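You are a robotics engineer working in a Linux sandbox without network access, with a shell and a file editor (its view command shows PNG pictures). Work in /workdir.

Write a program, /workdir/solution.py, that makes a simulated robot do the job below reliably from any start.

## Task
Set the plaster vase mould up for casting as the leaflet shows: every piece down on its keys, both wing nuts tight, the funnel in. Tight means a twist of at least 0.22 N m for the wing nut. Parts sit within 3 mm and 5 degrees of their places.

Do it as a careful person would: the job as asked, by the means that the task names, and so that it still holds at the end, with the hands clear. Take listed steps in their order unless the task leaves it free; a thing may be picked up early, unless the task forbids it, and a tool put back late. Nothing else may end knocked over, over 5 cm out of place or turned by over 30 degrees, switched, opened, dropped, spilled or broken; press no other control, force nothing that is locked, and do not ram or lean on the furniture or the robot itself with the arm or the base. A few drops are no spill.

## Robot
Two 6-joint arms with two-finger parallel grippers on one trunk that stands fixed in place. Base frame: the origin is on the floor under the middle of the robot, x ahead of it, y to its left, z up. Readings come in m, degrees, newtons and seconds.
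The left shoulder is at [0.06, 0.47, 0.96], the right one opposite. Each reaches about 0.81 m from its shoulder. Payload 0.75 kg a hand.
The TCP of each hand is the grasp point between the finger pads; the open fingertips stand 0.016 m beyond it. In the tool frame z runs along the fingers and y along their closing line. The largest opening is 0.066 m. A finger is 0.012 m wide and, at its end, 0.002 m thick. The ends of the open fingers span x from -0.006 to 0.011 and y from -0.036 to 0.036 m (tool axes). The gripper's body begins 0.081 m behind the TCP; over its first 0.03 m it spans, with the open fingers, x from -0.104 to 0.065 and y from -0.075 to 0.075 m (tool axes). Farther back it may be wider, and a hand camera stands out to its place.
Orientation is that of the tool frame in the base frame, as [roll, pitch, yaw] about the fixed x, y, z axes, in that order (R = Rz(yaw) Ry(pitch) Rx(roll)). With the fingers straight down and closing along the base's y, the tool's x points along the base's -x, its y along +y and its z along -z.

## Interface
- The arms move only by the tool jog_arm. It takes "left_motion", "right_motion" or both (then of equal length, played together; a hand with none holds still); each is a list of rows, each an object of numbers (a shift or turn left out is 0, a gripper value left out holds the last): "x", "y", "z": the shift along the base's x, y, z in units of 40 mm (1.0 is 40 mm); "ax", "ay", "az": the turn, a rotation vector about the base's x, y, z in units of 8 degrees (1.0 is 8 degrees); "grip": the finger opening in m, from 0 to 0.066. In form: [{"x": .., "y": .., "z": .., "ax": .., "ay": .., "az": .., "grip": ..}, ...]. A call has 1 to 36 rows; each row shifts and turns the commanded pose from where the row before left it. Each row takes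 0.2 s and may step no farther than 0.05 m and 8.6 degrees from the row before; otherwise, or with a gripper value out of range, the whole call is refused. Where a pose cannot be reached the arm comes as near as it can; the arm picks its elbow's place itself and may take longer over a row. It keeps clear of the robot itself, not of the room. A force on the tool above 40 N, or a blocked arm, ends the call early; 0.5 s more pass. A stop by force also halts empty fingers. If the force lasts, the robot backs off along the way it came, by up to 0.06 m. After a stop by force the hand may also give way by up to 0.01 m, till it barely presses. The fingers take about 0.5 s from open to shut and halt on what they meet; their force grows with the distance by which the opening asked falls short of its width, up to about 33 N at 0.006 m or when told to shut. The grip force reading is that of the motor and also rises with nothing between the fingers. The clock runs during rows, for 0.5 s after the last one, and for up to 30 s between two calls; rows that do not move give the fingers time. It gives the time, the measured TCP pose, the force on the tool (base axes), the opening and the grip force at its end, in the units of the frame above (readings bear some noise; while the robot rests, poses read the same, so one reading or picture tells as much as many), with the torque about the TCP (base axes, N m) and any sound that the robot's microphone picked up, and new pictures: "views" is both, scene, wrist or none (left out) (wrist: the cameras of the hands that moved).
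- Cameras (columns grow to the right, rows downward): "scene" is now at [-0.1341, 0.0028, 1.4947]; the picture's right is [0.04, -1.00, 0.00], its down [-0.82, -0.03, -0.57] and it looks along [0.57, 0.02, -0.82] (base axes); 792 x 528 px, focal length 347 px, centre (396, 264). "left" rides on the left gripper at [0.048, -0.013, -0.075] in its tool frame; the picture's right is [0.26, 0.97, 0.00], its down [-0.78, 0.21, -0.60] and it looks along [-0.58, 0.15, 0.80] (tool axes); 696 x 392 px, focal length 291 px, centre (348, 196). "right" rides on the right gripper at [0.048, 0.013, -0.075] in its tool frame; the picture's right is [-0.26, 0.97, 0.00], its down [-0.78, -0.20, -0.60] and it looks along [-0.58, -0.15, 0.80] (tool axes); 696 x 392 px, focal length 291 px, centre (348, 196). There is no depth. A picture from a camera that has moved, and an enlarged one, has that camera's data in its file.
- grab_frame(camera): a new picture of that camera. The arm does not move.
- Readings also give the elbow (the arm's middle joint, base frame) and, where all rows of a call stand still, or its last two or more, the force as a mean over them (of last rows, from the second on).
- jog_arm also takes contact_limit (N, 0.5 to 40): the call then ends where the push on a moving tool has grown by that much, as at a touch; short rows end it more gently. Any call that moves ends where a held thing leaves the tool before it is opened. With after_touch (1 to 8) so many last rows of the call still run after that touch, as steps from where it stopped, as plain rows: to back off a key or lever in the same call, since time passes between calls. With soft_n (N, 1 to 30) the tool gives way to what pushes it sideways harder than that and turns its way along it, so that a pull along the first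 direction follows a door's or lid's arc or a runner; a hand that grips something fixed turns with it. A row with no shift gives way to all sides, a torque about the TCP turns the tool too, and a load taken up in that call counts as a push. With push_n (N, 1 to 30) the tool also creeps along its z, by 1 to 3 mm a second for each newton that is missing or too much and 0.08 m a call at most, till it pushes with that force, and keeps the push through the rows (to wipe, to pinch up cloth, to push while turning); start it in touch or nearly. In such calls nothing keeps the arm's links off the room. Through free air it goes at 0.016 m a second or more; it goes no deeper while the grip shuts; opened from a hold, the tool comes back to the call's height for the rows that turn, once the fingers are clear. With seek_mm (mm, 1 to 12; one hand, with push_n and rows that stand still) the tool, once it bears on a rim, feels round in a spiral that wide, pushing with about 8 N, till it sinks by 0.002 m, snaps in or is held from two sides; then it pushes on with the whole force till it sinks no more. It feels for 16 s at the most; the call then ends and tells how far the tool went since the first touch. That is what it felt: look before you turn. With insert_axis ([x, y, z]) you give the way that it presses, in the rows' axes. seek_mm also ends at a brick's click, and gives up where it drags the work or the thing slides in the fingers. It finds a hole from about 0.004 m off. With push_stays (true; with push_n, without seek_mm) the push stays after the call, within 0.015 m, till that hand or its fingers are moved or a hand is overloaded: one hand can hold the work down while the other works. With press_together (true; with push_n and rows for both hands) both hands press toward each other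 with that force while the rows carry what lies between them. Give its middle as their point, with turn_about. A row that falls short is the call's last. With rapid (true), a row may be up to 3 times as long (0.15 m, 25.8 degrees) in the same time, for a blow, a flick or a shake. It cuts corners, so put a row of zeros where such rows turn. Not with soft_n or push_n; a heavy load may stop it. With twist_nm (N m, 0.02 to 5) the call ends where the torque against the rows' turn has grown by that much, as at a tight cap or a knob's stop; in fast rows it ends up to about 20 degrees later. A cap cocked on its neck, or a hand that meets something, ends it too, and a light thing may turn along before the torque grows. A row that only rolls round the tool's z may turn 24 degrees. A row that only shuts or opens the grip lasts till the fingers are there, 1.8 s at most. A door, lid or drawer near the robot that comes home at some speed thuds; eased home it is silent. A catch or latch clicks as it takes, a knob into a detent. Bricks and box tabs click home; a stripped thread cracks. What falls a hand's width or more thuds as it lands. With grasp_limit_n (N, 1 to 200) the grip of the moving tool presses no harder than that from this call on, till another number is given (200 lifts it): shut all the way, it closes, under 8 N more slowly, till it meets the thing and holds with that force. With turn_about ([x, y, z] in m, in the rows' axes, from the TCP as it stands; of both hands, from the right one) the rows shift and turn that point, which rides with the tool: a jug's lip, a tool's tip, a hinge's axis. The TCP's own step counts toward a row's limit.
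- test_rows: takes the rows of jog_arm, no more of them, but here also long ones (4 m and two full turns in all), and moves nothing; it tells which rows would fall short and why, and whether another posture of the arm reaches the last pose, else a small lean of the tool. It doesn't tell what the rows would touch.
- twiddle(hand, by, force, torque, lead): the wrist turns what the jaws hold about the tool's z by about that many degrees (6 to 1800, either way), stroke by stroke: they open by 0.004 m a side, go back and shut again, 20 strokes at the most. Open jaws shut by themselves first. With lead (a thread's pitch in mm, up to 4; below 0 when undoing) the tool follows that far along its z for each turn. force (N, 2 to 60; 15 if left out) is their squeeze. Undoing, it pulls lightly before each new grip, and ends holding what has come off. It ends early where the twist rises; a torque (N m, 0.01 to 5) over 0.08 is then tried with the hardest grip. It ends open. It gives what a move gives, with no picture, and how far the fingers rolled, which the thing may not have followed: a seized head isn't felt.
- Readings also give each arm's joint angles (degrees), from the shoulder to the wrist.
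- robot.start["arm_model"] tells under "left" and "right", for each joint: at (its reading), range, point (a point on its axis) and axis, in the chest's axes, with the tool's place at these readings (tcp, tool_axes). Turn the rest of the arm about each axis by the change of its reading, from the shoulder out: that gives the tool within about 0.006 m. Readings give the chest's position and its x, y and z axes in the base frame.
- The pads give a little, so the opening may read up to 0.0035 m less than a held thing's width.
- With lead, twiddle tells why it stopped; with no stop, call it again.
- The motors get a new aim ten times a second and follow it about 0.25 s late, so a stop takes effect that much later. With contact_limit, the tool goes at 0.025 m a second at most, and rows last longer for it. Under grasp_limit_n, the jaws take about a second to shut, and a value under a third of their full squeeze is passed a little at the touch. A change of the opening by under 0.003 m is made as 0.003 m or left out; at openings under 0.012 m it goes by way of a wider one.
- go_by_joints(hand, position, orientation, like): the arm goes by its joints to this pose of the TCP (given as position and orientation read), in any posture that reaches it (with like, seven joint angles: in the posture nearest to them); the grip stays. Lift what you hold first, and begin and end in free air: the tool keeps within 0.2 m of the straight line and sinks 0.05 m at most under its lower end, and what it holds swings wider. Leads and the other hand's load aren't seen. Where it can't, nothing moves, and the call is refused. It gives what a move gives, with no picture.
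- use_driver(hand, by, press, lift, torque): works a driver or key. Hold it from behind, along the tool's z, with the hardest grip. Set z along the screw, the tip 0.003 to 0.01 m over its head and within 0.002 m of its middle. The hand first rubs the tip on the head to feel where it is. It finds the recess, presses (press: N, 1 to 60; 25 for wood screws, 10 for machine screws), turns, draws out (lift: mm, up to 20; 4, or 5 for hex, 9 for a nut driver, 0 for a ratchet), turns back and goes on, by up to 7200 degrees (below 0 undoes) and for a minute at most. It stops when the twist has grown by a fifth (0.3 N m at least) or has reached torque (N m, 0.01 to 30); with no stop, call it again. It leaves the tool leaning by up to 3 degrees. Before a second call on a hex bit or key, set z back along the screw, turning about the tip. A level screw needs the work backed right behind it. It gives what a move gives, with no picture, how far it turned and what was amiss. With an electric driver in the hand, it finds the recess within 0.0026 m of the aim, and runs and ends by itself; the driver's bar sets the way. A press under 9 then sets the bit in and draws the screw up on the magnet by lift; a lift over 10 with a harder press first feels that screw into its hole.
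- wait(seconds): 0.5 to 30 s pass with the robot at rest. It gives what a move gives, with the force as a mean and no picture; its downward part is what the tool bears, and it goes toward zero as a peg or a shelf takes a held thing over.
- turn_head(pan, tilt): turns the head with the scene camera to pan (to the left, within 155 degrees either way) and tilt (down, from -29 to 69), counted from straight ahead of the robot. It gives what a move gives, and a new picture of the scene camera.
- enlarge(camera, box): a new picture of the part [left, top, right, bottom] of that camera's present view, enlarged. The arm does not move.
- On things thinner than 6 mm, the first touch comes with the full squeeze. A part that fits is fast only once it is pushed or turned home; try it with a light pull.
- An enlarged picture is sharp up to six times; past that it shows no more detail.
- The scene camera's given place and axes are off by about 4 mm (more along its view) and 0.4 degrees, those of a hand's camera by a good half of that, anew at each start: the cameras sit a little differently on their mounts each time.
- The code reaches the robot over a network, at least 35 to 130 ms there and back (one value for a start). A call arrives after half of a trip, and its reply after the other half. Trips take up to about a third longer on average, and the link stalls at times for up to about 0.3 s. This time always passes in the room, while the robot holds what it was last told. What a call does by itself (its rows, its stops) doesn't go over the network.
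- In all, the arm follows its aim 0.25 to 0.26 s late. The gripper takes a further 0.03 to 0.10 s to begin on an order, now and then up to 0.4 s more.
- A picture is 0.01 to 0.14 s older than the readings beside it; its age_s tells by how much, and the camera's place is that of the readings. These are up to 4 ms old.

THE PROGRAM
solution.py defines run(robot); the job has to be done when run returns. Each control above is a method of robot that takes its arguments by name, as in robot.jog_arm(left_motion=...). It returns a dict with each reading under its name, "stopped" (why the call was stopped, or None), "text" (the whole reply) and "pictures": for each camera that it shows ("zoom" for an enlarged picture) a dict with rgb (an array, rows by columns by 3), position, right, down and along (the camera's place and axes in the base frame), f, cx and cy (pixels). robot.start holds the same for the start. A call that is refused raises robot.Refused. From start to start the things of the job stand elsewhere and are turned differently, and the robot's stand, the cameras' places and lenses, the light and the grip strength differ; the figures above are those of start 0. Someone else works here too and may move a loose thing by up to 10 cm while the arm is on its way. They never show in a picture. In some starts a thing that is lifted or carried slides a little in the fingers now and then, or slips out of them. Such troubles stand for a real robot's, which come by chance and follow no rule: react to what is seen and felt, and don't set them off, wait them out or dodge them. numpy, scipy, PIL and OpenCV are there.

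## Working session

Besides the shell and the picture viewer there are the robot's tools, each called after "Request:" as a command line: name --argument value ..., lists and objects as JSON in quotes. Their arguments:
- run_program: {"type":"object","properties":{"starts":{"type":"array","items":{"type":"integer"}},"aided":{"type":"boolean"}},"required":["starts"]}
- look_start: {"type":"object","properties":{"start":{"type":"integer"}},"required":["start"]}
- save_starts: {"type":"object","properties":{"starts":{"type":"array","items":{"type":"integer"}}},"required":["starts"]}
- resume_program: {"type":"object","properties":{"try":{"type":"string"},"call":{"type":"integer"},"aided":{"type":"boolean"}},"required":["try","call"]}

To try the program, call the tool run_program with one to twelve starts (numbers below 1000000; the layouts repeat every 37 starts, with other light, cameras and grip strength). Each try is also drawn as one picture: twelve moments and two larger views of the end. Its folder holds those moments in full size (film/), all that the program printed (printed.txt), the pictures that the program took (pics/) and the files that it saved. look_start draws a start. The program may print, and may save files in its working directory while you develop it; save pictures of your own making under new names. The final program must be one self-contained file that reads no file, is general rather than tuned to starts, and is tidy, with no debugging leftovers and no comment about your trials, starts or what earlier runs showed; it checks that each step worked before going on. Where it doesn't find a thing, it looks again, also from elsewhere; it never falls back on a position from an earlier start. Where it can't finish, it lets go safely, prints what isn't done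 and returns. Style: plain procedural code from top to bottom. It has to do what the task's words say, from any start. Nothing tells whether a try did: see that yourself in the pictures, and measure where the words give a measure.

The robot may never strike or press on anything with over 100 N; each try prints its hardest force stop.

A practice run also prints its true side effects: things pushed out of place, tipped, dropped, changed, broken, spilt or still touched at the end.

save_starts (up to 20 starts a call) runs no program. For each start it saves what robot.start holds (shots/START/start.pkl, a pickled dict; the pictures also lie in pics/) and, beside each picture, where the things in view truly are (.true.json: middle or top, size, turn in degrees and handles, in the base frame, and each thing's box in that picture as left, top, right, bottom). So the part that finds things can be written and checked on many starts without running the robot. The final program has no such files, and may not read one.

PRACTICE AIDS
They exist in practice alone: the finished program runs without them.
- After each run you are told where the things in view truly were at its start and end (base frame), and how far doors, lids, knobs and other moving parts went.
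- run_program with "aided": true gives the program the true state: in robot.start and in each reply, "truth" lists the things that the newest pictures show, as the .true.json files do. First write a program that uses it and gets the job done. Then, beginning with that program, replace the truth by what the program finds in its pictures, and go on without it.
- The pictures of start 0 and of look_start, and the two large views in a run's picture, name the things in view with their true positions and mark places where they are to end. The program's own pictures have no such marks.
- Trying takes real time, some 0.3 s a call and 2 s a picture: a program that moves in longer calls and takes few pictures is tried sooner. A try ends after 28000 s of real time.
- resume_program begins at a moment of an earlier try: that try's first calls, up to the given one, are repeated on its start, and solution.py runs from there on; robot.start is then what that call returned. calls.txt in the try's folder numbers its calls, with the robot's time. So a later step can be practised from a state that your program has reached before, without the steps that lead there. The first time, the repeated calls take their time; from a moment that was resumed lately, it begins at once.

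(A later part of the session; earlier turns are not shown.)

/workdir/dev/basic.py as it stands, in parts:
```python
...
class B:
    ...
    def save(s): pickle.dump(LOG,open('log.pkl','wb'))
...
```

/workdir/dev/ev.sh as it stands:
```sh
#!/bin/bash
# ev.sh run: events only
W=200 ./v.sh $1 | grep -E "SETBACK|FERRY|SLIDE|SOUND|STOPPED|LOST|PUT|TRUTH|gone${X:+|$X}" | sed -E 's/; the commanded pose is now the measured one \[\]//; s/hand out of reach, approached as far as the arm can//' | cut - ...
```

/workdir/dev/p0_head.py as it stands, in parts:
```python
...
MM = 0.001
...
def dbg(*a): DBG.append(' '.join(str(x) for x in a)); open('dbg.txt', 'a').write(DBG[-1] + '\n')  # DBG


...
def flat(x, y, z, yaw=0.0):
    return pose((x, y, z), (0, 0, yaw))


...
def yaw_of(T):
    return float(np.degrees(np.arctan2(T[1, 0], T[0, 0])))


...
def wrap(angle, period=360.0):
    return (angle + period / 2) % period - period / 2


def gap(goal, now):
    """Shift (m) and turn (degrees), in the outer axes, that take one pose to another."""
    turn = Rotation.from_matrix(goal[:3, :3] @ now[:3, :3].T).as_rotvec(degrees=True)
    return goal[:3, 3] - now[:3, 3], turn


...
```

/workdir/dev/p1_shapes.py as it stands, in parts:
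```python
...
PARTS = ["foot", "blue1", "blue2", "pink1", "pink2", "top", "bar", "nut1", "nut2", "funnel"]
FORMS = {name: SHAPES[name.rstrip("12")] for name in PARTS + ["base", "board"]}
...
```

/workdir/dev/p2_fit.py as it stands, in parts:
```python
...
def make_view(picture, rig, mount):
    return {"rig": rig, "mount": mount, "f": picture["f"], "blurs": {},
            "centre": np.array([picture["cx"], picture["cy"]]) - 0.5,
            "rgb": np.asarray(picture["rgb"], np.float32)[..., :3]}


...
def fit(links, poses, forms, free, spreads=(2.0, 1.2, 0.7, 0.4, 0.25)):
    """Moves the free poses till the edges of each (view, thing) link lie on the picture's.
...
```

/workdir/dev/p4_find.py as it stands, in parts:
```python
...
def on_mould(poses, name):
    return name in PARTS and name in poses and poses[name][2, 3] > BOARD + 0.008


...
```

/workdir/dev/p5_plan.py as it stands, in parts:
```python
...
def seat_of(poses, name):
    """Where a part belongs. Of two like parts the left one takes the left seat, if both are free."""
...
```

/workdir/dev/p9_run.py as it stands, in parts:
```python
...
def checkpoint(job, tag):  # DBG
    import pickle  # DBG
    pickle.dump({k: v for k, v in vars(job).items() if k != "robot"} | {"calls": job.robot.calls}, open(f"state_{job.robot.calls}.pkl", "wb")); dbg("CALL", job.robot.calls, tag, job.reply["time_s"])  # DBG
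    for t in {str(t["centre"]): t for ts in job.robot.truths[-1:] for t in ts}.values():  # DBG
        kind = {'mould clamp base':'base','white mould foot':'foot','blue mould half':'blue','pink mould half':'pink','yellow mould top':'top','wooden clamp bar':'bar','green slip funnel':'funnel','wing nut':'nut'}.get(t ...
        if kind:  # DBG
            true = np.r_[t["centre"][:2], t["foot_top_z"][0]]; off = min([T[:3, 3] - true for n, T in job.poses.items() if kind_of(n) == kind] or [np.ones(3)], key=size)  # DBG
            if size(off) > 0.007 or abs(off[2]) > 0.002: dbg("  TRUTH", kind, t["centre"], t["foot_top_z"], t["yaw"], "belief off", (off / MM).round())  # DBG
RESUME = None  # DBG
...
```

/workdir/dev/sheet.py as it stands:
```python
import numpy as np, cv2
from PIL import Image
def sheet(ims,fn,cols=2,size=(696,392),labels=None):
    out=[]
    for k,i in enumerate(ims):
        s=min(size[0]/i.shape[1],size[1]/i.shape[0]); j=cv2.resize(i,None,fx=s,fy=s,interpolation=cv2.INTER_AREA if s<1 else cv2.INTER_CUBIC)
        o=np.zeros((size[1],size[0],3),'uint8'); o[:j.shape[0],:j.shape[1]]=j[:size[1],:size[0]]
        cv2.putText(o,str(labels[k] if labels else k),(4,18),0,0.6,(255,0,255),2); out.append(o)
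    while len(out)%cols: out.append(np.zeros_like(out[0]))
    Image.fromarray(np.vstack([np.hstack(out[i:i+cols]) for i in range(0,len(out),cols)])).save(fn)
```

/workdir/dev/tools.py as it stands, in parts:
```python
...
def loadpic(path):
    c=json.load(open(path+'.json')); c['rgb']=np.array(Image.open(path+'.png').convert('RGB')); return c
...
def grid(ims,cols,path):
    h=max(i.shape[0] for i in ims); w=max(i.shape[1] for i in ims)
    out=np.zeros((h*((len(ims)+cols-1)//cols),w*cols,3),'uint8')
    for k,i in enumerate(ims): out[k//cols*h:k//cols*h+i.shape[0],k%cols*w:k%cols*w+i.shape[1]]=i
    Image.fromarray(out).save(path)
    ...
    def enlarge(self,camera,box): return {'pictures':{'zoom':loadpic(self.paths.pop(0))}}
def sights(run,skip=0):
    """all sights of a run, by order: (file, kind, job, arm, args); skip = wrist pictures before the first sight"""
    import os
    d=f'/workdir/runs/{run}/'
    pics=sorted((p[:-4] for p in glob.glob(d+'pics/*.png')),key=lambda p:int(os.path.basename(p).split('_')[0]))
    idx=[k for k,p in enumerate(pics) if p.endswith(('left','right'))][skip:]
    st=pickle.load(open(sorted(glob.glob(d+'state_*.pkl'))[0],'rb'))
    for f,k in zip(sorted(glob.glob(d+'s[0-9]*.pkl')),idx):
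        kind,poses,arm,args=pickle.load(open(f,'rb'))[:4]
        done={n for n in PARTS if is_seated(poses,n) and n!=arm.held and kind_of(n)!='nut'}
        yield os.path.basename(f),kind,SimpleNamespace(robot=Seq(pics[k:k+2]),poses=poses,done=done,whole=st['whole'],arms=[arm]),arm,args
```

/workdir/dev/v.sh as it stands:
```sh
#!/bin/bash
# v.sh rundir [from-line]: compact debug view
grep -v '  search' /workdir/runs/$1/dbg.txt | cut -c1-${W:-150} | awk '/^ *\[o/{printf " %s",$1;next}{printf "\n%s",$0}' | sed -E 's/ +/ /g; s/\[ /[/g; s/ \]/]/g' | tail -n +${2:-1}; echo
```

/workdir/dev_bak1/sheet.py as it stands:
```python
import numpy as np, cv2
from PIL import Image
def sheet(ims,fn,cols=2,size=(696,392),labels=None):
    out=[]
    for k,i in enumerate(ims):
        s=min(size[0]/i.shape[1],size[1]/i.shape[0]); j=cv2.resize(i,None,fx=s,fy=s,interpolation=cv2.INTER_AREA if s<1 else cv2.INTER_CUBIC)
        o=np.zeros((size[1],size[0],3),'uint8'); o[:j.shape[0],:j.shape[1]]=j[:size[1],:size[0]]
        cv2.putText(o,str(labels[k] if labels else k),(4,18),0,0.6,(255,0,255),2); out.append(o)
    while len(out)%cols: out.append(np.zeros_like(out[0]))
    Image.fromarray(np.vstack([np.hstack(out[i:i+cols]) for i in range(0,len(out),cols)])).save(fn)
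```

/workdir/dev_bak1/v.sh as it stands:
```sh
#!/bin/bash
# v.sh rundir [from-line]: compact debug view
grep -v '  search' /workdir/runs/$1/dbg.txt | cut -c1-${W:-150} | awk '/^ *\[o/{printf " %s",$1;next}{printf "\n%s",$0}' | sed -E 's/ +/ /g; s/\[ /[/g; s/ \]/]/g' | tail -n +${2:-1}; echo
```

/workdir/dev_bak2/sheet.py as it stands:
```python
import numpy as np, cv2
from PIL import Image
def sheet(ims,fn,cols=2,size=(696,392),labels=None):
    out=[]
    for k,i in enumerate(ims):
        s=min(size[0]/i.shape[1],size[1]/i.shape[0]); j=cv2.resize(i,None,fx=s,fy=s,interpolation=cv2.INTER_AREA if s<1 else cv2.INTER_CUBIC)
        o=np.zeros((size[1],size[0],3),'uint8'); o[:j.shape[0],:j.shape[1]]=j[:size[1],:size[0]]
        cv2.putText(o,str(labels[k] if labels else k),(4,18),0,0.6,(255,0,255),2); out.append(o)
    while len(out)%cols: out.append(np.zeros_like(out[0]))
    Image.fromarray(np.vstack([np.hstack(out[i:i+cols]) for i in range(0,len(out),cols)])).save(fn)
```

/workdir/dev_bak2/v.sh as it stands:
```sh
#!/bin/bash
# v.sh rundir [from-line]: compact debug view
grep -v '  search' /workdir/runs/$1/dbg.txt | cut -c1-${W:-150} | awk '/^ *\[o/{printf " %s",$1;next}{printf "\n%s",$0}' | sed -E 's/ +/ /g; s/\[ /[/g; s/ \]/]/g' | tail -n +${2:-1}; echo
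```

```bash
cd /workdir/dev; sed -i 's/|TRUTH|gone/|gone/' ev.sh; sed -i 's/if size(off) > 0.007 or abs(off\[2\]) > 0.002:/if size(off) > 0.011 or abs(off[2]) > 0.003:/' p9_run.py; echo "== 2 funnel"; W=170 ./v.sh 021_start2 | grep -v TRUTH | awk '/SEAT funnel/{n++} n==1' | head -50 | cut -c1-170
```

```text
== 2 funnel
SEAT funnel right 1.0 1310.0
 thing [-4.1 -6.9 -0.1] [0. 0. -13.] funnel:0.57/211 base:0.85/151 board:0.40/454 [o134]
 sight 0.55 [-1.4 -8.9 -13.] [-0.7 1.7 2.4]
 thing [1.3 0.1 -0.1] [0.1 0. -10.4] funnel:0.56/211 foot:0.60/42 blue1:0.78/9 base:0.90/30 board:0.49/337 [o135]
 sight 0.53 [3.2 -10.7 -10.] [-1.8 2.2 3.8]
 settle 9.8 [-4.7 2.2 -2.5] [1.2 -0.5 -11.6]
 settle 3.2 [1.6 2.4 2.6] [0.6 -0.5 0.3]
 settle 1.5 [-1.2 -0.7 -1.7] [-0.1 0.1 0.2]
 grip funnel short 0.2 width 0.0486 12.2 [-1.5 -1.7 -2.5]
 hold 0.86 [-3.1 3. 4.3] [-3.4 2.4 1.4]
 load Hfunnel:0.33/61 base:0.85/13 blue2:0.67/12 pink1:0.60/40 top:0.56/85 bar:0.81/159 board:0.61/347 [o136]
 sight 0.65 [3.9 -11.8 -13.8] [-0.2 0.7 1.8]
 hold 0.85 [0. 0.1 -0.1] [-0.1 0. 0.]
 load Hfunnel:0.49/37 base:0.37/19 blue2:0.54/24 pink1:0.55/49 top:0.52/91 bar:0.88/146 nut1:0.50/22 board:0.60/340 [o137]
 sight 0.65 [4.9 -11. -13.9] [-0.5 0.5 2.5]
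 settle 1.7 [-0.9 -1.1 -0.1] [0.2 -0.1 -1.]
 settle 1.2 [-1. -0.2 0.8] [0.1 0.1 -0.]
 hold 0.89 [0. -0. -0.1] [0.1 0. -0.]
 load Hfunnel:0.43/14 base:0.35/31 foot:0.20/5 blue2:0.50/34 pink1:0.49/57 top:0.39/99 bar:0.73/139 nut1:0.52/63 board:0.66/349 [o138]
 sight 0.63 [4. -9.6 -11.7] [-1.7 0.6 2.1]
 lower 18 over 1.0 [-0. 1.1 18.4] [-0.9 0.1 -0.2] [5.1, 7.4, 0.8]
 hold 0.85 [2.5 -0.1 -1.1] [0.1 3.2 -0.1]
 load Hfunnel:0.00/4 base:0.45/29 blue2:0.52/31 pink1:0.47/57 top:0.32/98 bar:0.72/131 nut1:0.39/69 board:0.67/355 [o139]
 sight 0.64 [3.3 -7.7 -12.6] [-1.8 0.5 2.4]
 lower 0 over 8.1 [1.4 2.1 7.1] [-1.7 0.7 0.2] [3.8, 4.8, 3.7]
 hold 0.88 [-0.2 0. 0.2] [-0. -0.1 0.]
 load Hfunnel:0.31/35 base:0.64/11 blue2:0.67/9 pink1:0.62/39 top:0.49/84 bar:0.87/150 nut1:0.00/7 board:0.66/330 [o140]
 sight 0.67 [4.3 -9.6 -13.6] [-1.4 0.6 2.]
 hold 0.89 [0. -0. -0.] [0. 0. -0.]
 load Hfunnel:0.33/27 base:0.50/10 blue2:0.64/11 pink1:0.52/42 top:0.45/89 bar:0.89/151 nut1:0.50/8 board:0.69/325 [o141]
 sight 0.65 [4.2 -9.3 -12.8] [-1.6 0.7 2.2]
 settle 1.2 [-1.1 -0.4 0.5] [0.1 -0. -0.1]
 settle 1.1 [0.6 -0.3 1.2] [-0.1 -0.3 -0.2]
 hold 0.83 [0. -0. -0.1] [0.1 -0. -0.]
 load Hfunnel:0.14/7 base:0.50/26 blue2:0.56/25 pink1:0.52/54 top:0.36/101 bar:0.75/138 nut1:0.56/63 board:0.66/328 [o142]
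 sight 0.64 [3.4 -10.2 -13.] [-1.5 0.6 2.6]
 lower 18 over -4.2 [0.1 0.2 13.7] [0.4 -0.2 0.5] [1.1, 2.0, 1.4]
 hold 0.82 [3.7 -0.3 -1.8] [0.3 4.8 -0.2]
 load Hfunnel:0.60/5 base:0.45/22 blue2:0.60/20 pink1:0.35/51 top:0.43/98 bar:0.78/135 nut1:0.26/62 board:0.72/331 [o143]
 sight 0.65 [2.7 -6.9 -12.4] [-1.8 0.3 3.]
 lower 0 over 9.3 [1.1 2.2 7.4] [-3.4 1.3 0.1] [1.2, 0.5, 9.2]
 hold 0.9 [-1.3 -0.2 0.6] [0.2 -1.5 -0.1]
 load Hfunnel:0.12/25 pink1:0.58/31 top:0.51/76 bar:0.87/153 board:0.71/322 [o144]
 sight 0.67 [3.9 -8.9 -13.7] [-1.5 0.6 2.1]
 hold 0.9 [-0.1 -0. 0.] [-0. -0.1 -0.]
 load Hfunnel:0.47/34 pink1:0.41/32 top:0.37/82 bar:0.81/154 nut1:0.00/4 board:0.44/309 [o145]
 sight 0.64 [2.8 -9.6 -12.2] [-1.5 0.5 2.2]
 settle 1.4 [1.1 -0.7 -1.5] [-0.1 0.2 -0.3]
 settle 1.2 [1. 0.7 0.2] [-0. -0. -0.1]
 settle 1.1 [-0. -0.8 -1.3] [-0.2 -0.1 -0.]
```

```bash
cd /workdir/dev; cat > o.py <<'EOF'
"""o.py run n n n ...: stacks overlay pictures into /tmp/a.png (S = scale)"""
import sys,glob,os
from PIL import Image
ims=[Image.open(glob.glob(f'/workdir/runs/{sys.argv[1]}/o{int(k):03d}_*.jpg')[0]) for k in sys.argv[2:]]
W=1500; x=y=h=0; pos=[]
for i in ims:
    if x+i.width>W: x=0; y+=h; h=0
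    pos.append((x,y)); x+=i.width; h=max(h,i.height)
out=Image.new('RGB',(max(p[0]+i.width for p,i in zip(pos,ims)),y+h))
for p,i in zip(pos,ims): out.paste(i,p)
s=float(os.environ.get('S',1)); out.resize((int(out.width*s),int(out.height*s)),Image.LANCZOS).save('/tmp/a.png')
EOF
python3 o.py 021_start2 134 135 139
```

```text
(no output)
```

View /tmp/a.png

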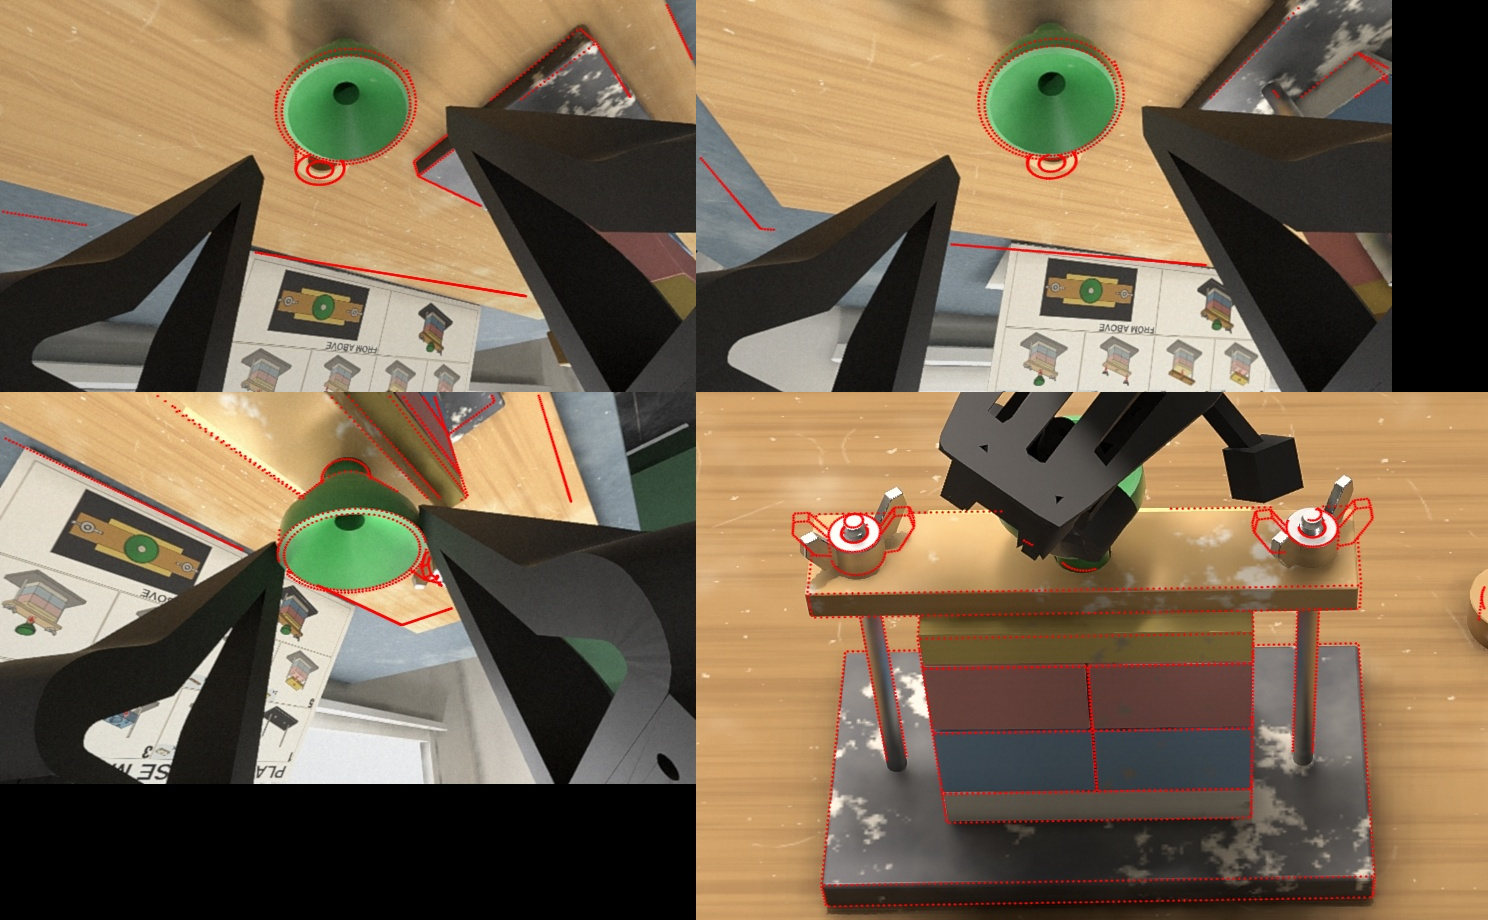

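```bash
cd /workdir/dev; for s in 0 1 2 3 4 5 6 7 8 9 10 11; do echo -n "$s: "; grep -h '^mount' ../runs/021_start$s/dbg.txt | sed -E 's/ +/ /g' | tr '\n' ' '; python3 - $s <<'EOF'
import sys,re,numpy as np,json,glob
s=sys.argv[1]
L=open(f'/workdir/runs/021_start{s}/dbg.txt').read().split('\n')
arm=None; R={'left':[],'right':[]}
for l in L:
    m=re.match(r'(SEAT|FERRY) (\w+) (left|right)',l)
    if m: arm=m[3] if m[2]!='funnel' else None
    if l.startswith(('SLIDE','CALL')): arm=None
    m=re.match(r'\s+sight ([\d.]+) \[([^\]]*)\]',l)
    if m and arm: R[arm].append([float(m[1])]+[float(x) for x in m[2].split()])
f=[json.load(open(sorted(glob.glob(f'/workdir/runs/021_start{s}/pics/*_{h}.json'))[0]))['f'] for h in R]
print('\n     ',[(k,np.mean(v,axis=0).round(2).tolist()) for k,v in R.items() if v],np.round(f,1))
EOF
done
```

```text
0: mount left 0.95 [-1.22 -1.04 1.89] [ 0.06 0.13 -0.17] mount right 0.95 [ 0.39 0.12 -2.95] [-0.1 0.07 0.33] 
      [('left', [0.88, 4.56, -1.68, -0.23]), ('right', [0.91, 2.86, -1.16, 1.07])] [290.9 290.9]
1: mount left 0.95 [-0.78 -1.84 -0.16] [-0.18 0.01 -0.12] mount right 0.92 [-2. -1.53 -1.16] [0.15 0.11 0.04] 
      [('left', [0.87, 1.47, 5.56, 0.96]), ('right', [0.88, 0.98, -3.11, -0.28])] [290.9 290.9]
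2: mount left 0.95 [ 0.33 -1.82 -2.65] [-0.13 -0.09 -0.11] mount right 0.93 [-0.36 -1.7 1.95] [ 0.13 -0.07 0.05] 
      [('left', [0.88, -5.27, 2.14, 0.57]), ('right', [0.85, -0.54, -7.81, -5.93])] [290.9 290.9]
3: mount left 0.95 [ 2.06 -1.12 0.38] [-0.07 0.14 -0.18] mount right 0.95 [-0.28 -1.04 -2.24] [ 0.03 -0.06 -0. ] 
      [('left', [0.93, -0.09, -0.61, 3.62]), ('right', [0.94, -0.01, -1.98, 1.67])] [290.9 290.9]
4: mount left 0.95 [-3.05 0.77 1.77] [ 0.05 0.03 -0.26] mount right 0.95 [ 1.05 0.33 -1.22] [0.09 0.11 0.09] 
      [('left', [0.89, -0.7, -2.29, 1.06]), ('right', [0.9, -1.25, -1.48, 2.37])] [290.9 290.9]
5: mount left 0.95 [-0.33 0.93 -1.39] [-0.13 0.02 -0.07] mount right 0.94 [-2.12 -1.05 3.75] [ 0.17 0.19 -0. ] 
      [('left', [0.87, -3.19, -5.68, 2.61]), ('right', [0.91, -3.29, -5.04, -0.65])] [290.9 290.9]
6: mount left 0.95 [0.39 0.13 1.3 ] [-0.16 -0. 0.03] mount right 0.94 [ 1.98 3.36 -0.65] [ 0.01 0.02 -0.08] 
      [('left', [0.77, -2.27, 1.58, -1.01]), ('right', [0.91, 5.0, 1.5, 3.42])] [290.9 290.9]
7: mount left 0.95 [-1.64 -1.14 2.66] [ 0.02 0.07 -0.18] mount right 0.94 [-1.9 1.24 4.31] [ 0.13 -0.09 0.08] 
      [('left', [0.92, 0.8, 0.9, 0.95]), ('right', [0.88, 1.19, -1.26, 1.52])] [290.9 290.9]
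8: mount left 0.94 [ 2.05 -0.8 -2.14] [ 0.05 -0.05 -0.12] mount right 0.92 [-1.16 -3.19 1.12] [-0.08 0.01 0.22] 
      [('left', [0.88, -0.96, -8.28, -2.47]), ('right', [0.81, -0.99, -3.92, -1.49])] [290.9 290.9]
9: mount left 0.95 [ 0.23 0.26 -0.11] [ 0.03 0.12 -0.22] mount right 0.94 [ 2.84 -0.5 0.69] [ 0.25 0.09 -0.01] 
      [('left', [0.9, 2.69, 3.4, 1.05]), ('right', [0.85, 4.16, 4.98, 0.02])] [290.9 290.9]
10: mount left 0.95 [ 0.35 0.4 -1.08] [-0.09 0.04 -0.09] mount right 0.93 [ 0.51 -2.88 -0.32] [0.01 0.19 0.22] 
      [('left', [0.87, 3.3, -2.44, 2.99]), ('right', [0.85, 4.55, -11.12, 0.78])] [290.9 290.9]
11: mount left 0.95 [-1.28 -4.43 0.16] [-0.08 0.11 0.04] mount right 0.92 [-0.4 0.25 0.08] [0.02 0.09 0.12] 
      [('left', [0.88, 5.63, 4.56, 2.02]), ('right', [0.91, 1.14, -3.32, -0.02])] [290.9 290.9]
```

```bash
cd /workdir/dev; for s in 0 1 2 4 5 8 10 11; do echo "== $s"; W=170 ./v.sh 021_start$s | awk '/SEAT funnel|FERRY funnel/{n++; on=1} /^CALL/{on=0} on && n<=2' | grep -E 'thing|sight|lower|grip|SEAT|FERRY' | sed -E 's/thing \[[^]]*\] \[[^]]*\]//; s/(lower [0-9]+ over [-0-9.]+).*/\1/' | head -9 | cut -c1-90 | tr '\n' '|' | cut -c1-700; echo; done
```

```text
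== 0
FERRY funnel right 1.0 [0.512 -0.2] 158.7|  funnel:0.97/211 nut2:0.92/265 base:0.60/110 board:0.54/123 [o011]| sight 0.93 [2.4 -2.1 1.7] [2.2 1.4 -2.7]|  funnel:0.96/211 nut2:0.90/256 base:0.94/79 board:0.98/114 [o012]| sight 0.91 [2.6 -3.5 1.3] [2.5 1.5 -4.1]| grip funnel short 0.4 width 0.0487 12.6 [0.4 -0.2 -1.3]| sight 0.67 [2. -2.6 1.3] [1.9 0.9 -3.3]| sight 0.72 [0.8 -2.4 3.1] [2.7 0.8 -3.8]|SEAT funnel right 3.9 1396.4|

== 1
SEAT funnel right 4.0 1716.7|  funnel:0.92/211 board:0.99/146 [o174]| sight 0.88 [-0.2 -1.7 0.1] [-0.6 0.2 -1.2]|  funnel:0.90/247 board:0.99/156 [o175]| sight 0.86 [-0.2 -1.8 0.] [-0.6 0. -1.2]| grip funnel short 0.1 width 0.0493 12.4 [0.5 0.3 -0.2]| sight 0.79 [0.1 -3.2 -1.9] [-1. 0.7 -0.5]| sight 0.79 [-0. -3.2 -2.] [-1. 0.8 -0.5]| sight 0.78 [0.2 -3.2 -1.8] [-0.8 0.9 -0.4]|

== 2
SEAT funnel right 1.0 1310.0|  funnel:0.57/211 base:0.85/151 board:0.40/454 [o134]| sight 0.55 [-1.4 -8.9 -13.] [-0.7 1.7 2.4]|  funnel:0.56/211 foot:0.60/42 blue1:0.78/9 base:0.90/30 board:0.49/337 [o135]| sight 0.53 [3.2 -10.7 -10.] [-1.8 2.2 3.8]| grip funnel short 0.2 width 0.0486 12.2 [-1.5 -1.7 -2.5]| sight 0.65 [3.9 -11.8 -13.8] [-0.2 0.7 1.8]| sight 0.65 [4.9 -11. -13.9] [-0.5 0.5 2.5]| sight 0.63 [4. -9.6 -11.7] [-1.7 0.6 2.1]|

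== 4
FERRY funnel right 0.0 [0.369 -0.262] 103.0|  funnel:1.00/211 base:0.96/240 board:0.85/210 [o007]| sight 0.95 [-1.8 -2.5 0.7] [-0.1 -0.3 -0.1]|  funnel:0.99/211 base:0.97/226 board:0.86/187 [o008]| sight 0.94 [-2.2 -2.4 0.8] [-0.1 -0.2 -0.1]| grip funnel short 0.2 width 0.0488 12.3 [-0.2 0.1 -0.8]| sight 0.82 [0.2 -2.5 3.] [-0.4 0.5 -0.]| sight 0.86 [-0.2 -2.4 2.1] [-0.4 0. 0.2]| sight 0.87 [-2.7 -1.7 2.7] [-0.1 -0. 0.2] [o012]|

== 5
SEAT funnel right 2.3 1394.2|  funnel:0.98/215 foot:0.90/21 base:0.94/173 board:0.95/383 [o130]| sight 0.94 [-4.3 -5.7 0.2] [-0.8 0.6 -0.]|  funnel:0.98/244 foot:1.00/8 base:0.80/142 board:0.91/385 [o131]| sight 0.94 [-4.8 -6.3 -0.4] [-0.7 0.6 0.1]| grip funnel short -0.9 width 0.0488 12.9 [-0.1 1. -1.1]| sight 0.7 [-2.8 -4.3 -0.6] [-0.9 0.2 -0.4]| sight 0.69 [-2.9 -4. -0.7] [-0.9 0.3 -0.3]| sight 0.68 [-2.9 -4.7 0.5] [-0.6 1.1 -0.1]|

== 8
FERRY funnel right 0.0 [0.396 -0.181] 1984.8|  funnel:1.00/211 base:1.00/85 board:0.83/348 [o274]| sight 0.95 [1.6 -6. 0.3] [-0.7 -0.8 -3.7]|  funnel:0.98/211 foot:0.86/14 blue1:1.00/27 pink1:0.94/18 base:1.00/111 board:0.76/289 [o| sight 0.93 [0.6 -6.9 -0.3] [-0.9 -1. -3.6]| grip funnel short 0.1 width 0.0491 12.7 [-0.6 -0.3 -2.]| sight 0.76 [1.3 -4.4 -0.1] [-1.1 -1.7 -2.6]| sight 0.6 [2.6 -5.5 -2.] [-1. -1.4 -2.7]|FERRY funnel right 0.0 [0.396 -0.161] 2028.7|

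== 10
SEAT funnel right 1.0 1168.8|  funnel:0.99/211 board:1.00/95 [o122]| sight 0.95 [2.8 -8.4 -1.3] [0.1 2.2 -1.4]|  funnel:0.96/211 board:1.00/118 [o123]| sight 0.92 [3.1 -8.9 -1.9] [-0.2 2.2 -1.6]| grip funnel short 1.2 width 0.0487 11.4 [-1.3 -0.4 -1.7]| sight 0.67 [4.3 -12.2 0.4] [-1.1 1.5 -0.6]| sight 0.62 [6.6 -12. -1.6] [-0.8 2. -1.]| sight 0.62 [7.1 -11.6 -2.] [-0.6 1.8 -0.4]|

== 11
SEAT funnel right 4.1 1382.6|  funnel:0.95/212 board:0.79/278 [o133]| sight 0.91 [3.8 -0.2 -0.9] [0.1 -0.2 -1.4]|  funnel:0.89/247 board:0.82/229 [o134]| sight 0.86 [3.7 -0.2 0.1] [0.3 -0.1 -1.3]| grip funnel short -0.8 width 0.049 12.7 [0.8 -0.7 -2.3]| sight 0.77 [1.1 -2.9 0.7] [0.6 0.1 -0.5]| sight 0.77 [1.1 -3.1 0.6] [0.5 0.1 -0.4]| sight 0.76 [1. -2.5 0.7] [0.8 0.1 -0.5]|
```

```bash
cd /workdir/dev; cat > /tmp/t2.py <<'EOF'
exec(open('/workdir/dev/tools.py').read())
ims=[]
for run in ('021_start0','021_start2','021_start5','021_start11'):
    n=0
    for f,kind,job,arm,args in sights(run,4):
        if kind=='thing' and args[0]=='funnel' and args[1]:
            im=loadpic(job.robot.paths[0])['rgb']; print(run,f,job.robot.paths[0])
            ims.append(cv2.resize(im[10:210,240:460],None,fx=1.7,fy=1.7,interpolation=cv2.INTER_CUBIC)); n+=1
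        if kind=='load' and arm.held=='funnel' and n==1:
            im=loadpic(job.robot.paths[0])['rgb']
            ims.append(cv2.resize(im[30:230,240:460],None,fx=1.7,fy=1.7,interpolation=cv2.INTER_CUBIC)); break
grid(ims,4,'/tmp/a.png')
EOF
python3 /tmp/t2.py
```

```text
021_start0 s012_84.pkl /workdir/runs/021_start0/pics/083_left
021_start2 s135_801.pkl /workdir/runs/021_start2/pics/838_right
021_start5 s131_801.pkl /workdir/runs/021_start5/pics/840_left
021_start11 s134_815.pkl /workdir/runs/021_start11/pics/849_left
```

View /tmp/a.png

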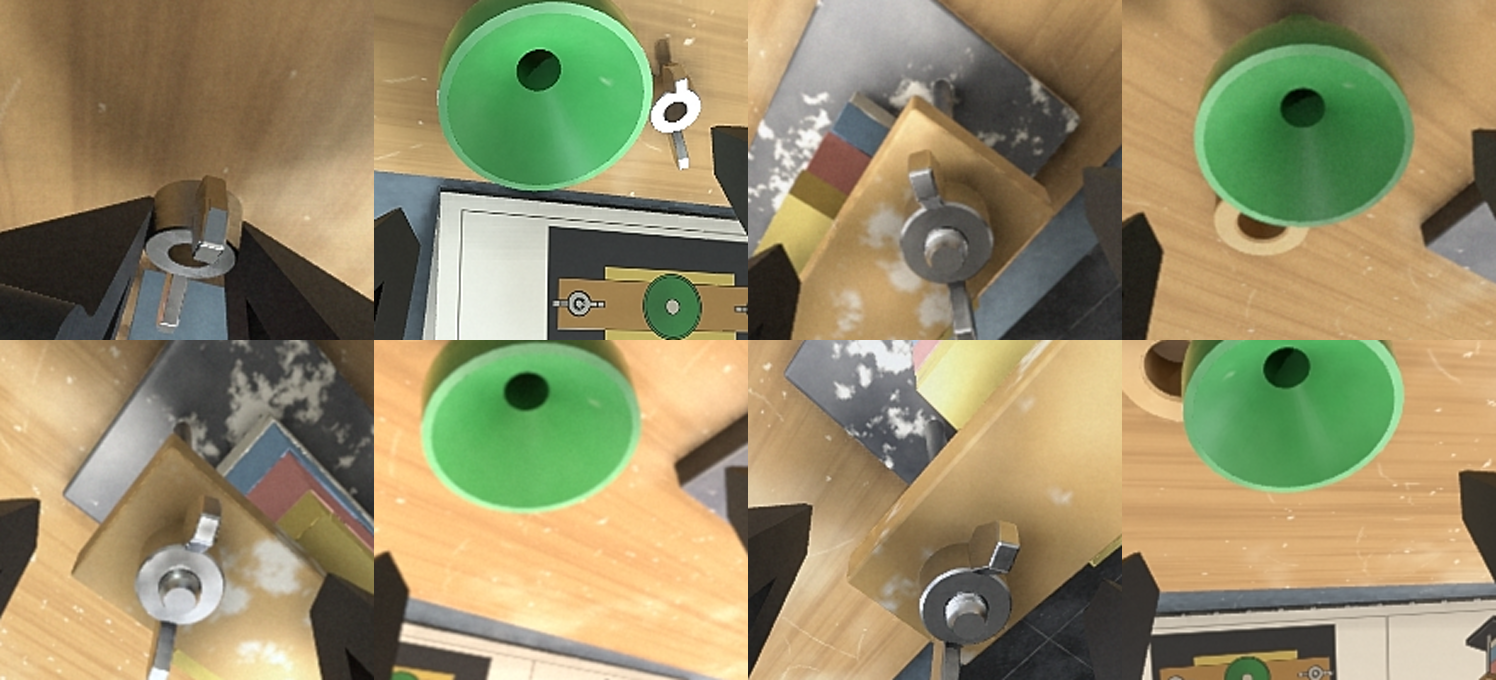

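```bash
cd /workdir/dev; sed -i "s/def sights(run,skip=0):/def sights(run,skip=6):/" tools.py; for s in 5 10 0; do echo "== $s"; W=200 ./v.sh 021_start$s | awk '/SEAT funnel/{n++; on=1} /^CALL/{on=0} on && n<=1' | grep -E 'load|lower|hold|sight' | head -17 | tail -15 | cut -c1-150; done
```

```text
== 5
 hold 0.88 [0.1 -0.3 -1.6] [0.2 0.1 -0.1]
 load Hfunnel:0.86/14 pink2:0.12/8 top:0.42/50 bar:0.88/135 nut1:0.54/13 board:0.96/250 [o132]
 sight 0.7 [-2.8 -4.3 -0.6] [-0.9 0.2 -0.4]
 hold 0.86 [-0. -0. 0.] [0. -0. -0.]
 load Hfunnel:0.33/15 pink2:0.13/23 top:0.36/70 bar:0.84/146 board:0.99/254 [o133]
 sight 0.69 [-2.9 -4. -0.7] [-0.9 0.3 -0.3]
 hold 0.83 [0.1 -0.1 -0.1] [0.1 0.1 -0.]
 load Hfunnel:1.00/5 pink2:0.67/30 top:0.14/79 bar:0.78/144 nut1:0.50/6 board:0.99/257 [o134]
 sight 0.68 [-2.9 -4.7 0.5] [-0.6 1.1 -0.1]
 lower 18 over 2.6 [-0.4 -0.2 20.] [0.4 0.8 0.] [-0.4, -1.0, 1.6]
 hold 0.83 [0.5 0.2 -0.3] [-0.2 0.6 0.1]
 load base:0.38/8 pink2:0.69/36 top:0.51/85 bar:0.84/135 nut1:0.44/48 board:0.98/259 [o135]
 sight 0.69 [-3.6 -5.3 1.1] [-0.5 0.8 0.1]
 lower 18 over -3.4 [-0.7 -0.9 14.2] [-0.6 0.2 0.3] [-1.7, -2.8, 0.3]
 hold 0.84 [2.4 -0.9 -2.4] [1. 2.9 -0.7]
== 10
 hold 0.91 [-2.3 -0. -0.5] [-0.1 -0.2 0.]
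 load Hfunnel:0.96/49 base:0.86/21 blue1:0.67/27 pink2:0.65/48 top:0.68/91 bar:0.89/161 board:0.99/314 [o124]
 sight 0.67 [4.3 -12.2 0.4] [-1.1 1.5 -0.6]
 hold 0.92 [-0. -0. 0.1] [0. -0. -0.]
 load Hfunnel:0.93/61 base:0.76/25 foot:1.00/5 blue1:0.81/32 pink2:0.96/53 top:0.78/96 bar:0.43/145 nut2:0.40/75 board:1.00/314 [o125]
 sight 0.62 [6.6 -12. -1.6] [-0.8 2. -1.]
 hold 0.91 [0.2 -0.1 -0.2] [0.1 0.2 -0.]
 load Hfunnel:0.96/28 base:0.95/37 foot:1.00/15 blue1:0.97/40 pink2:0.97/61 top:0.91/102 bar:0.37/133 nut1:0.11/19 nut2:0.37/112 board:1.00/316 [o126]
 sight 0.62 [7.1 -11.6 -2.] [-0.6 1.8 -0.4]
 lower 18 over -1.2 [1. 0.8 16.7] [0.2 -0.1 0.1] [0.6, 1.0, 0.7]
 hold 0.88 [2.6 -0.3 -1.4] [0.3 3.4 -0.1]
 load Hfunnel:1.00/19 base:0.97/36 foot:0.92/13 blue1:0.90/39 pink2:0.95/62 top:0.91/100 bar:0.42/125 nut1:0.13/31 nut2:0.37/120 board:1.00/315 [o127]
 sight 0.62 [7.2 -11.9 -2.1] [-0.5 1.9 -0.5]
 lower 0 over 9.7 [0.6 0.4 8.7] [-2. 1. -0.3] [0.2, -0.1, 10.3]
 hold 0.92 [-0. 0.1 -0.] [-0.1 0. 0.]
== 0
 sight 0.95 [1.8 -2.1 1.6] [2.2 1.1 -4.3]
 hold 0.88 [-0.5 0.4 -1.2] [-0.5 0.4 0.3]
 load Hfunnel:1.00/47 pink2:0.84/19 top:0.68/66 bar:0.81/162 nut1:0.30/30 board:0.91/292 [o131]
 sight 0.76 [6.2 -0.3 -1.2] [2.5 3.5 -2.3]
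 hold 0.93 [-0.1 -0. 0.1] [0. -0. -0.]
 load Hfunnel:1.00/14 pink2:0.63/27 top:0.56/77 bar:0.78/156 board:1.00/287 [o132]
 sight 0.74 [5.9 -0.7 -0.8] [2.5 3.6 -2.6]
 hold 0.88 [-0.1 0. 0.1] [-0. -0.2 0.]
 load pink2:0.65/37 top:0.52/91 bar:0.83/152 nut1:0.52/29 board:1.00/289 [o133]
 sight 0.74 [5.2 -0.5 -0.8] [2.4 3.4 -2.8]
 lower 18 over -1.5 [-0.2 0.1 16.2] [0.4 -0.4 -0.6] [4.1, 8.4, 0.2]
 hold 0.86 [-0.7 0.1 0.3] [-0.1 -1. 0.]
 load base:0.65/23 blue1:0.86/21 pink2:0.89/55 top:0.73/70 bar:0.79/107 nut1:0.42/74 nut2:0.37/27 board:0.96/289 [o134]
 sight 0.75 [4.8 -2. -0.2] [2.3 2.9 -2.]
 lower 0 over 0.6 [0.3 -0.7 -0.] [1. -1.3 0.9] [-3.6, -7.3, 1.1]
```

```bash
cd /workdir/dev; cat >> tools.py <<'EOF'
def mould_views(run):
    """(state, view) for each checkpoint with parts on the base"""
    import os
    d=f'/workdir/runs/{run}/'
    pics=sorted((os.path.basename(p)[:-4] for p in glob.glob(d+'pics/*.png')),key=lambda p:int(p.split('_')[0]))
    zs={int(p.split('_')[0]):p for p in pics if p.endswith('zoom')}
    last=[zs[n] for n in zs if all(n-k in zs for k in (1,2,3)) and n+1 not in zs]
    sts=[pickle.load(open(f,'rb')) for f in sorted(glob.glob(d+'state_*.pkl'),key=lambda f:int(f[:-4].split('_')[-1]))]
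    sts=[s for s in sts if any(on_mould(s['poses'],n) for n in PARTS)]
    return [(s,make_view(loadpic(d+'pics/'+p),'head',np.eye(4))) for s,p in zip(sts,last)]
def stack_offsets(s,view):
    poses=dict(s['poses']); names=[n for n in PARTS[:7] if n in s['done']]
    for n in names: poses[n]=seat_of(poses,n)@flat(0,0,0,180*(abs(wrap(yaw_of(poses[n])-yaw_of(seat_of(poses,n))))>90))
    seats={n:poses[n] for n in names}
    free={'head':(poses['head'],(4,4,4,.4,.4,.4))}|{n:(poses[n],(2,2,.05,.05,.05,2)) for n in names}
    sup=fit([(view,n) for n in ['base']+names],poses,FORMS,free,(2,1.2,.7,.4,.3,.25))
    return {n:gap(poses[n],seats[n]) for n in names},sup,poses
EOF
cat > /tmp/t3.py <<'EOF'
exec(open('/workdir/dev/tools.py').read())
for st in sys.argv[1:]:
    print('== ',st)
    for s,view in mould_views('021_start'+st)[:12]:
        off,sup,_=stack_offsets(s,view)
        print(s['calls'],f"{sup[0][0]:.2f}",' '.join(f"{n[0]}{n[-1]}({o[0][0]/MM:+.1f},{o[0][1]/MM:+.1f})" for n,o in off.items()))
EOF
python3 /tmp/t3.py 2 5 10 0
```

```text
==  2
166 0.91 ft(+0.2,-0.5)
200 0.93 ft(+0.2,-0.4) b1(-1.0,-0.3)
232 0.90 ft(+0.2,-0.6) b1(-1.0,-0.7) b2(-0.0,-1.0)
264 0.90 ft(+0.2,-0.6) b1(-1.0,-0.7) b2(+0.3,-0.9) p1(-0.0,-1.1)
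320 0.92 ft(+0.1,-0.6) b1(-0.2,-0.8) b2(+0.3,+0.1) p1(-0.2,+0.6) p2(-0.4,-0.7)
377 0.91 ft(+0.2,-0.5) b1(-0.1,-0.4) b2(+0.5,+0.1) p1(+0.7,+0.4) p2(-0.0,+0.0) tp(+0.4,+0.2)
408 0.89 ft(+0.3,-0.2) b1(-0.1,-0.5) b2(+0.5,+0.2) p1(+0.6,+0.5) p2(-0.1,+0.0) tp(+0.2,+0.2) br(+0.3,-0.2)
530 0.90 ft(+0.3,-0.1) b1(+0.0,-0.3) b2(+0.6,+0.2) p1(+0.8,+0.6) p2(+0.1,+0.2) tp(+0.3,+0.4) br(+0.4,+0.0)
671 0.87 ft(+0.3,-0.4) b1(+0.1,-0.4) b2(+0.4,-0.0) p1(+0.5,+0.2) p2(+0.2,+0.5) tp(+0.5,-0.3) br(-2.2,+0.6)
723 0.91 ft(+0.5,-0.1) b1(-0.0,-0.1) b2(+1.0,+0.1) p1(+1.5,+0.5) p2(+1.1,-0.0) tp(+1.6,-0.5) br(-0.7,+0.6)
771 0.91 ft(+0.4,-0.3) b1(+0.6,-0.4) b2(+0.7,-0.5) p1(+1.4,+0.3) p2(+1.1,+0.1) tp(+1.5,-0.3) br(-0.8,+0.8)
796 0.89 ft(+0.4,-0.1) b1(+0.4,-0.7) b2(+0.9,-0.1) p1(+1.4,+0.2) p2(+1.1,-0.0) tp(+1.4,-0.3) br(-0.9,+0.8)
==  5
199 0.92 ft(+0.5,-0.5)
229 0.92 ft(+0.6,-0.1) b1(-0.4,+0.2)
260 0.91 ft(+0.7,-0.4) b1(-0.5,+0.0) b2(-0.1,+0.3)
289 0.93 ft(+0.6,-0.3) b1(+0.7,-0.4) b2(-0.1,+0.3) p1(+0.6,-0.3)
321 0.93 ft(+0.7,-0.5) b1(+0.6,-0.5) b2(+1.1,-0.6) p1(+0.6,-0.5) p2(+1.8,-0.6)
338 0.93 ft(+0.7,-0.1) b1(+0.6,-0.5) b2(+1.1,-0.6) p1(+0.6,-0.5) p2(+1.8,-0.6)
374 0.90 ft(+0.6,+0.0) b1(+0.6,-0.2) b2(+1.1,-0.5) p1(+0.9,+0.0) p2(+1.9,+0.1) tp(+1.0,-0.0)
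409 0.96 ft(+0.6,+0.1) b1(+0.7,-0.3) b2(+1.1,-0.4) p1(+0.9,-0.4) p2(+1.8,+0.1) tp(+0.9,-0.1) br(+0.1,+0.6)
521 0.95 ft(+0.7,-0.3) b1(+0.7,+0.1) b2(+1.2,+0.3) p1(+0.9,+0.1) p2(+1.7,+0.4) tp(+1.0,+0.2) br(-1.0,+0.2)
616 0.90 ft(+0.3,+0.0) b1(+0.1,-1.0) b2(+0.8,+0.0) p1(+1.2,-0.1) p2(+1.9,+0.5) tp(+1.8,+0.2) br(-0.2,-1.1)
662 0.92 ft(+0.4,+0.5) b1(+0.4,+0.6) b2(+1.5,+0.4) p1(+0.9,+0.6) p2(+1.8,+0.6) tp(+1.3,+0.1) br(-0.8,-1.1)
724 0.93 ft(+0.4,+0.5) b1(+0.5,+0.7) b2(+1.4,+0.5) p1(+1.1,+0.6) p2(+1.7,+0.5) tp(+1.4,+0.1) br(-0.6,-1.0)
==  10
108 0.89 ft(-0.9,+0.5)
139 0.92 ft(-0.7,+0.1) b1(-0.4,-0.2)
173 0.89 ft(-0.7,-0.0) b1(-0.6,+0.4) b2(-0.6,-0.5)
205 0.90 ft(-0.7,-0.0) b1(-0.6,+0.4) b2(-0.7,+0.4) p1(-1.2,+0.9)
241 0.91 ft(-0.7,+0.0) b1(-0.6,+0.4) b2(-0.6,+0.3) p1(-1.1,+0.4) p2(-1.0,+1.0)
269 0.91 ft(-0.7,+0.1) b1(-0.4,+0.5) b2(-0.6,+0.3) p1(-0.3,+0.5) p2(-0.1,+1.1) tp(-0.0,+1.4)
314 0.90 ft(-0.6,+0.2) b1(-0.4,+0.6) b2(-0.6,+0.1) p1(-0.4,+0.7) p2(-0.2,+1.2) tp(-0.2,+1.4) br(-0.1,+1.0)
466 0.89 ft(-0.7,+0.4) b1(-0.9,+0.6) b2(-1.2,+0.3) p1(-1.6,+0.7) p2(-1.5,+1.0) tp(-1.9,+1.3) br(-0.4,+0.9)
576 0.85 ft(-0.7,+0.2) b1(-0.8,+0.6) b2(-1.0,+0.4) p1(-1.1,+1.1) p2(-0.9,+1.1) tp(-1.2,+1.4) br(+0.4,+1.0)
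634 0.87 ft(-0.7,+0.4) b1(-1.0,+0.7) b2(-1.0,+0.3) p1(-1.2,+1.0) p2(-1.2,+1.1) tp(-1.4,+1.5) br(+0.3,+1.0)
686 0.93 ft(-0.5,+0.4) b1(-0.9,+0.8) b2(-1.2,+0.3) p1(-1.3,+0.8) p2(-1.5,+1.0) tp(-2.0,+1.3) br(-0.5,+0.9)
707 0.93 ft(-0.6,+0.3) b1(-1.0,+0.8) b2(-1.2,+0.2) p1(-1.3,+0.8) p2(-1.5,+1.0) tp(-2.1,+1.4) br(-0.6,+0.9)
==  0
224 0.91 ft(-0.8,-0.5)
255 0.94 ft(-0.3,-0.5) b1(+0.2,-0.3)
289 0.91 ft(-0.2,-0.4) b1(+0.2,-0.5) b2(-0.5,-0.8)
322 0.89 ft(-0.1,-0.5) b1(+0.2,-0.5) b2(-0.2,-0.5) p1(-1.1,-0.4)
355 0.90 ft(-0.2,-0.5) b1(+0.2,-0.0) b2(-0.2,-0.7) p1(-1.0,-0.4) p2(-0.0,+0.5)
389 0.90 ft(-0.2,-0.4) b1(+0.2,-0.1) b2(-0.0,-0.5) p1(+0.3,-0.3) p2(+0.5,+0.6) tp(+0.5,+0.0)
421 0.94 ft(-0.1,-0.5) b1(+0.2,-0.1) b2(+0.0,-0.6) p1(+0.3,-0.4) p2(+0.5,+0.7) tp(+0.5,-0.0) br(-1.0,+0.2)
548 0.93 ft(-0.1,-0.5) b1(+0.2,+0.0) b2(-0.2,-0.6) p1(+0.0,-0.3) p2(+0.3,+0.6) tp(+0.3,+0.1) br(-1.3,+0.3)
669 0.88 ft(-0.2,-0.3) b1(+0.0,-0.5) b2(-0.4,-0.8) p1(-0.1,-0.8) p2(+0.1,-0.3) tp(+0.2,-0.9) br(-0.9,-0.6)
729 0.88 ft(-0.2,-0.4) b1(-0.0,-0.5) b2(-0.5,-0.8) p1(-0.2,-1.0) p2(+0.1,-0.5) tp(+0.2,-1.3) br(-0.8,-1.0)
789 0.90 ft(-0.2,-0.5) b1(+0.1,-0.6) b2(-0.4,-0.8) p1(-0.2,-0.9) p2(+0.2,-0.4) tp(+0.1,-1.1) br(-1.0,-0.7)
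810 0.89 ft(-0.2,-0.5) b1(+0.1,-0.5) b2(-0.5,-0.8) p1(-0.2,-0.9) p2(+0.2,-0.4) tp(+0.1,-1.1) br(-1.0,-0.7)
```

```bash
cd /workdir/dev; seg(){ W=220 ./v.sh 021_start$1 | awk "/^CALL $2 /{on=1} /^CALL $3 /{on=0} on" | grep -E "$4" | sed -E 's/ w [0-9.]+ [0-9.]+//; s/idle [-0-9.]+ //; s/\[\]//g' | cut -c1-${5:-110}; }; echo "== 10 nut1"; seg 10 314 466 'SEAT|lower|STROKE|grip|SETB|STOP' | head -22;  echo "== 2 nut2"; seg 2 530 671 'SEAT|lower|STROKE|grip|SETB|STOP' | head -22; declare -f seg > seg.sh
```

```text
== 10 nut1
SEAT nut1 right 0.0 520.7
 grip nut1 short -0.4 width 0.0171 21.0 [-1. -0.4 -0.5]
 lower 10 over 3.8 [1.1 0.1 14.1] [-1. 0.2 -0.3] [3.2, 2.8, 4.7]
 lower 10 over 4.5 [0.6 -0. 14.4] [-2.1 0.4 -0.8] [3.0, 3.0, 6.4]
 lower 10 over 6.8 [0.3 2.1 15.8] [-4.6 1.8 0.1] [-0.4, 0.8, 8.6]
 lower 10 over -1.3 [0.5 -0.5 9.] [-0.4 0.8 -0.2] [0.6, -0.1, 1.4]
 STROKE h 7.3 seen 6.9 turn 176 q6 165.0 M [0.] [([0.403, -0.038, 0.909], -112.0)]
 STROKE h 6.6 seen 6.3 turn 179 q6 165.0 M [-0.01] [([0.403, -0.038, 0.908], 72.0)]
 STROKE h 6.0 seen 5.4 turn 180 q6 163.0 M [-0.01] [([0.403, -0.038, 0.907], -101.0)]
 STROKE h 5.4 seen 4.9 turn 180 q6 152.0 M [-0.01] [([0.403, -0.038, 0.907], 81.0)]
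 STROKE h 4.8 seen 4.4 turn 180 q6 151.0 M [0.03] [([0.404, -0.038, 0.906], -84.0)]
 STROKE h 4.2 seen 3.9 turn 179 q6 135.0 M [-0.02] [([0.405, -0.038, 0.906], 108.0)]
 STROKE h 3.7 seen 3.7 turn 179 q6 123.0 M [0.] [([0.405, -0.038, 0.905], -71.0)]
 STROKE h 3.0 seen 3.5 turn 179 q6 123.0 M [-0.01] [([0.405, -0.038, 0.904], 110.0)]
 STROKE h 2.4 seen 2.6 turn 180 q6 122.0 M [0.02] [([0.405, -0.038, 0.904], -70.0)]
 STROKE h 1.8 seen 2.1 turn 179 q6 121.0 M [0.03] [([0.405, -0.038, 0.903], 111.0)]
 STROKE h 1.2 seen 1.4 turn 106 q6 47.0 M [-0.01] [([0.405, -0.038, 0.903], 5.0)]
== 2 nut2
SEAT nut2 right 1.7 894.6
 grip nut2 short 0.2 width 0.0168 33.1 [0.7 1.1 0.2]
 lower 10 over -2.8 [-0.9 -0.6 7.4] [-0.8 -0.4 0.] [2.9, 3.0, 9.5]
 STROKE h 7.3 seen 7.2 turn 179 q6 76.0 M [-0.02] [([0.419, -0.034, 0.909], 155.0), ([0.412, 0.118, 0.903], -1
 STROKE h 6.6 seen 5.8 turn 178 q6 74.0 M [0.14] [([0.42, -0.034, 0.908], -23.0), ([0.412, 0.118, 0.903], -115
 STROKE h 6.0 seen 6.2 turn 179 q6 72.0 M [-0.02] [([0.421, -0.033, 0.907], 158.0), ([0.412, 0.118, 0.903], -1
 STROKE h 5.4 seen 4.2 turn 180 q6 72.0 M [0.] [([0.422, -0.033, 0.907], -21.0), ([0.412, 0.119, 0.903], -115.
 STROKE h 4.8 seen 4.7 turn 180 q6 71.0 M [-0.04] [([0.422, -0.032, 0.906], 160.0), ([0.412, 0.12, 0.903], -11
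 STROKE h 4.1 seen 3.8 turn 180 q6 70.0 M [-0.02] [([0.423, -0.032, 0.905], -19.0), ([0.413, 0.12, 0.903], -11
 STROKE h 3.5 seen 3.9 turn 180 q6 69.0 M [-0.04] [([0.421, -0.032, 0.905], 162.0), ([0.413, 0.12, 0.903], -11
 STROKE h 2.9 seen 3.3 turn 180 q6 68.0 M [-0.02] [([0.419, -0.033, 0.904], -17.0), ([0.412, 0.119, 0.903], -1
 STROKE h 2.3 seen 3.0 turn 179 q6 67.0 M [0.02] [([0.416, -0.033, 0.905], 165.0), ([0.412, 0.119, 0.903], -11
 STROKE h 1.7 seen 3.6 turn 179 q6 65.0 M [0.01] [([0.414, -0.034, 0.903], -13.0), ([0.412, 0.118, 0.903], -11
 STROKE h 1.1 seen 2.2 turn 73 q6 -43.0 M [-0.02] [([0.412, -0.035, 0.903], -86.0), ([0.412, 0.117, 0.903], -1
```

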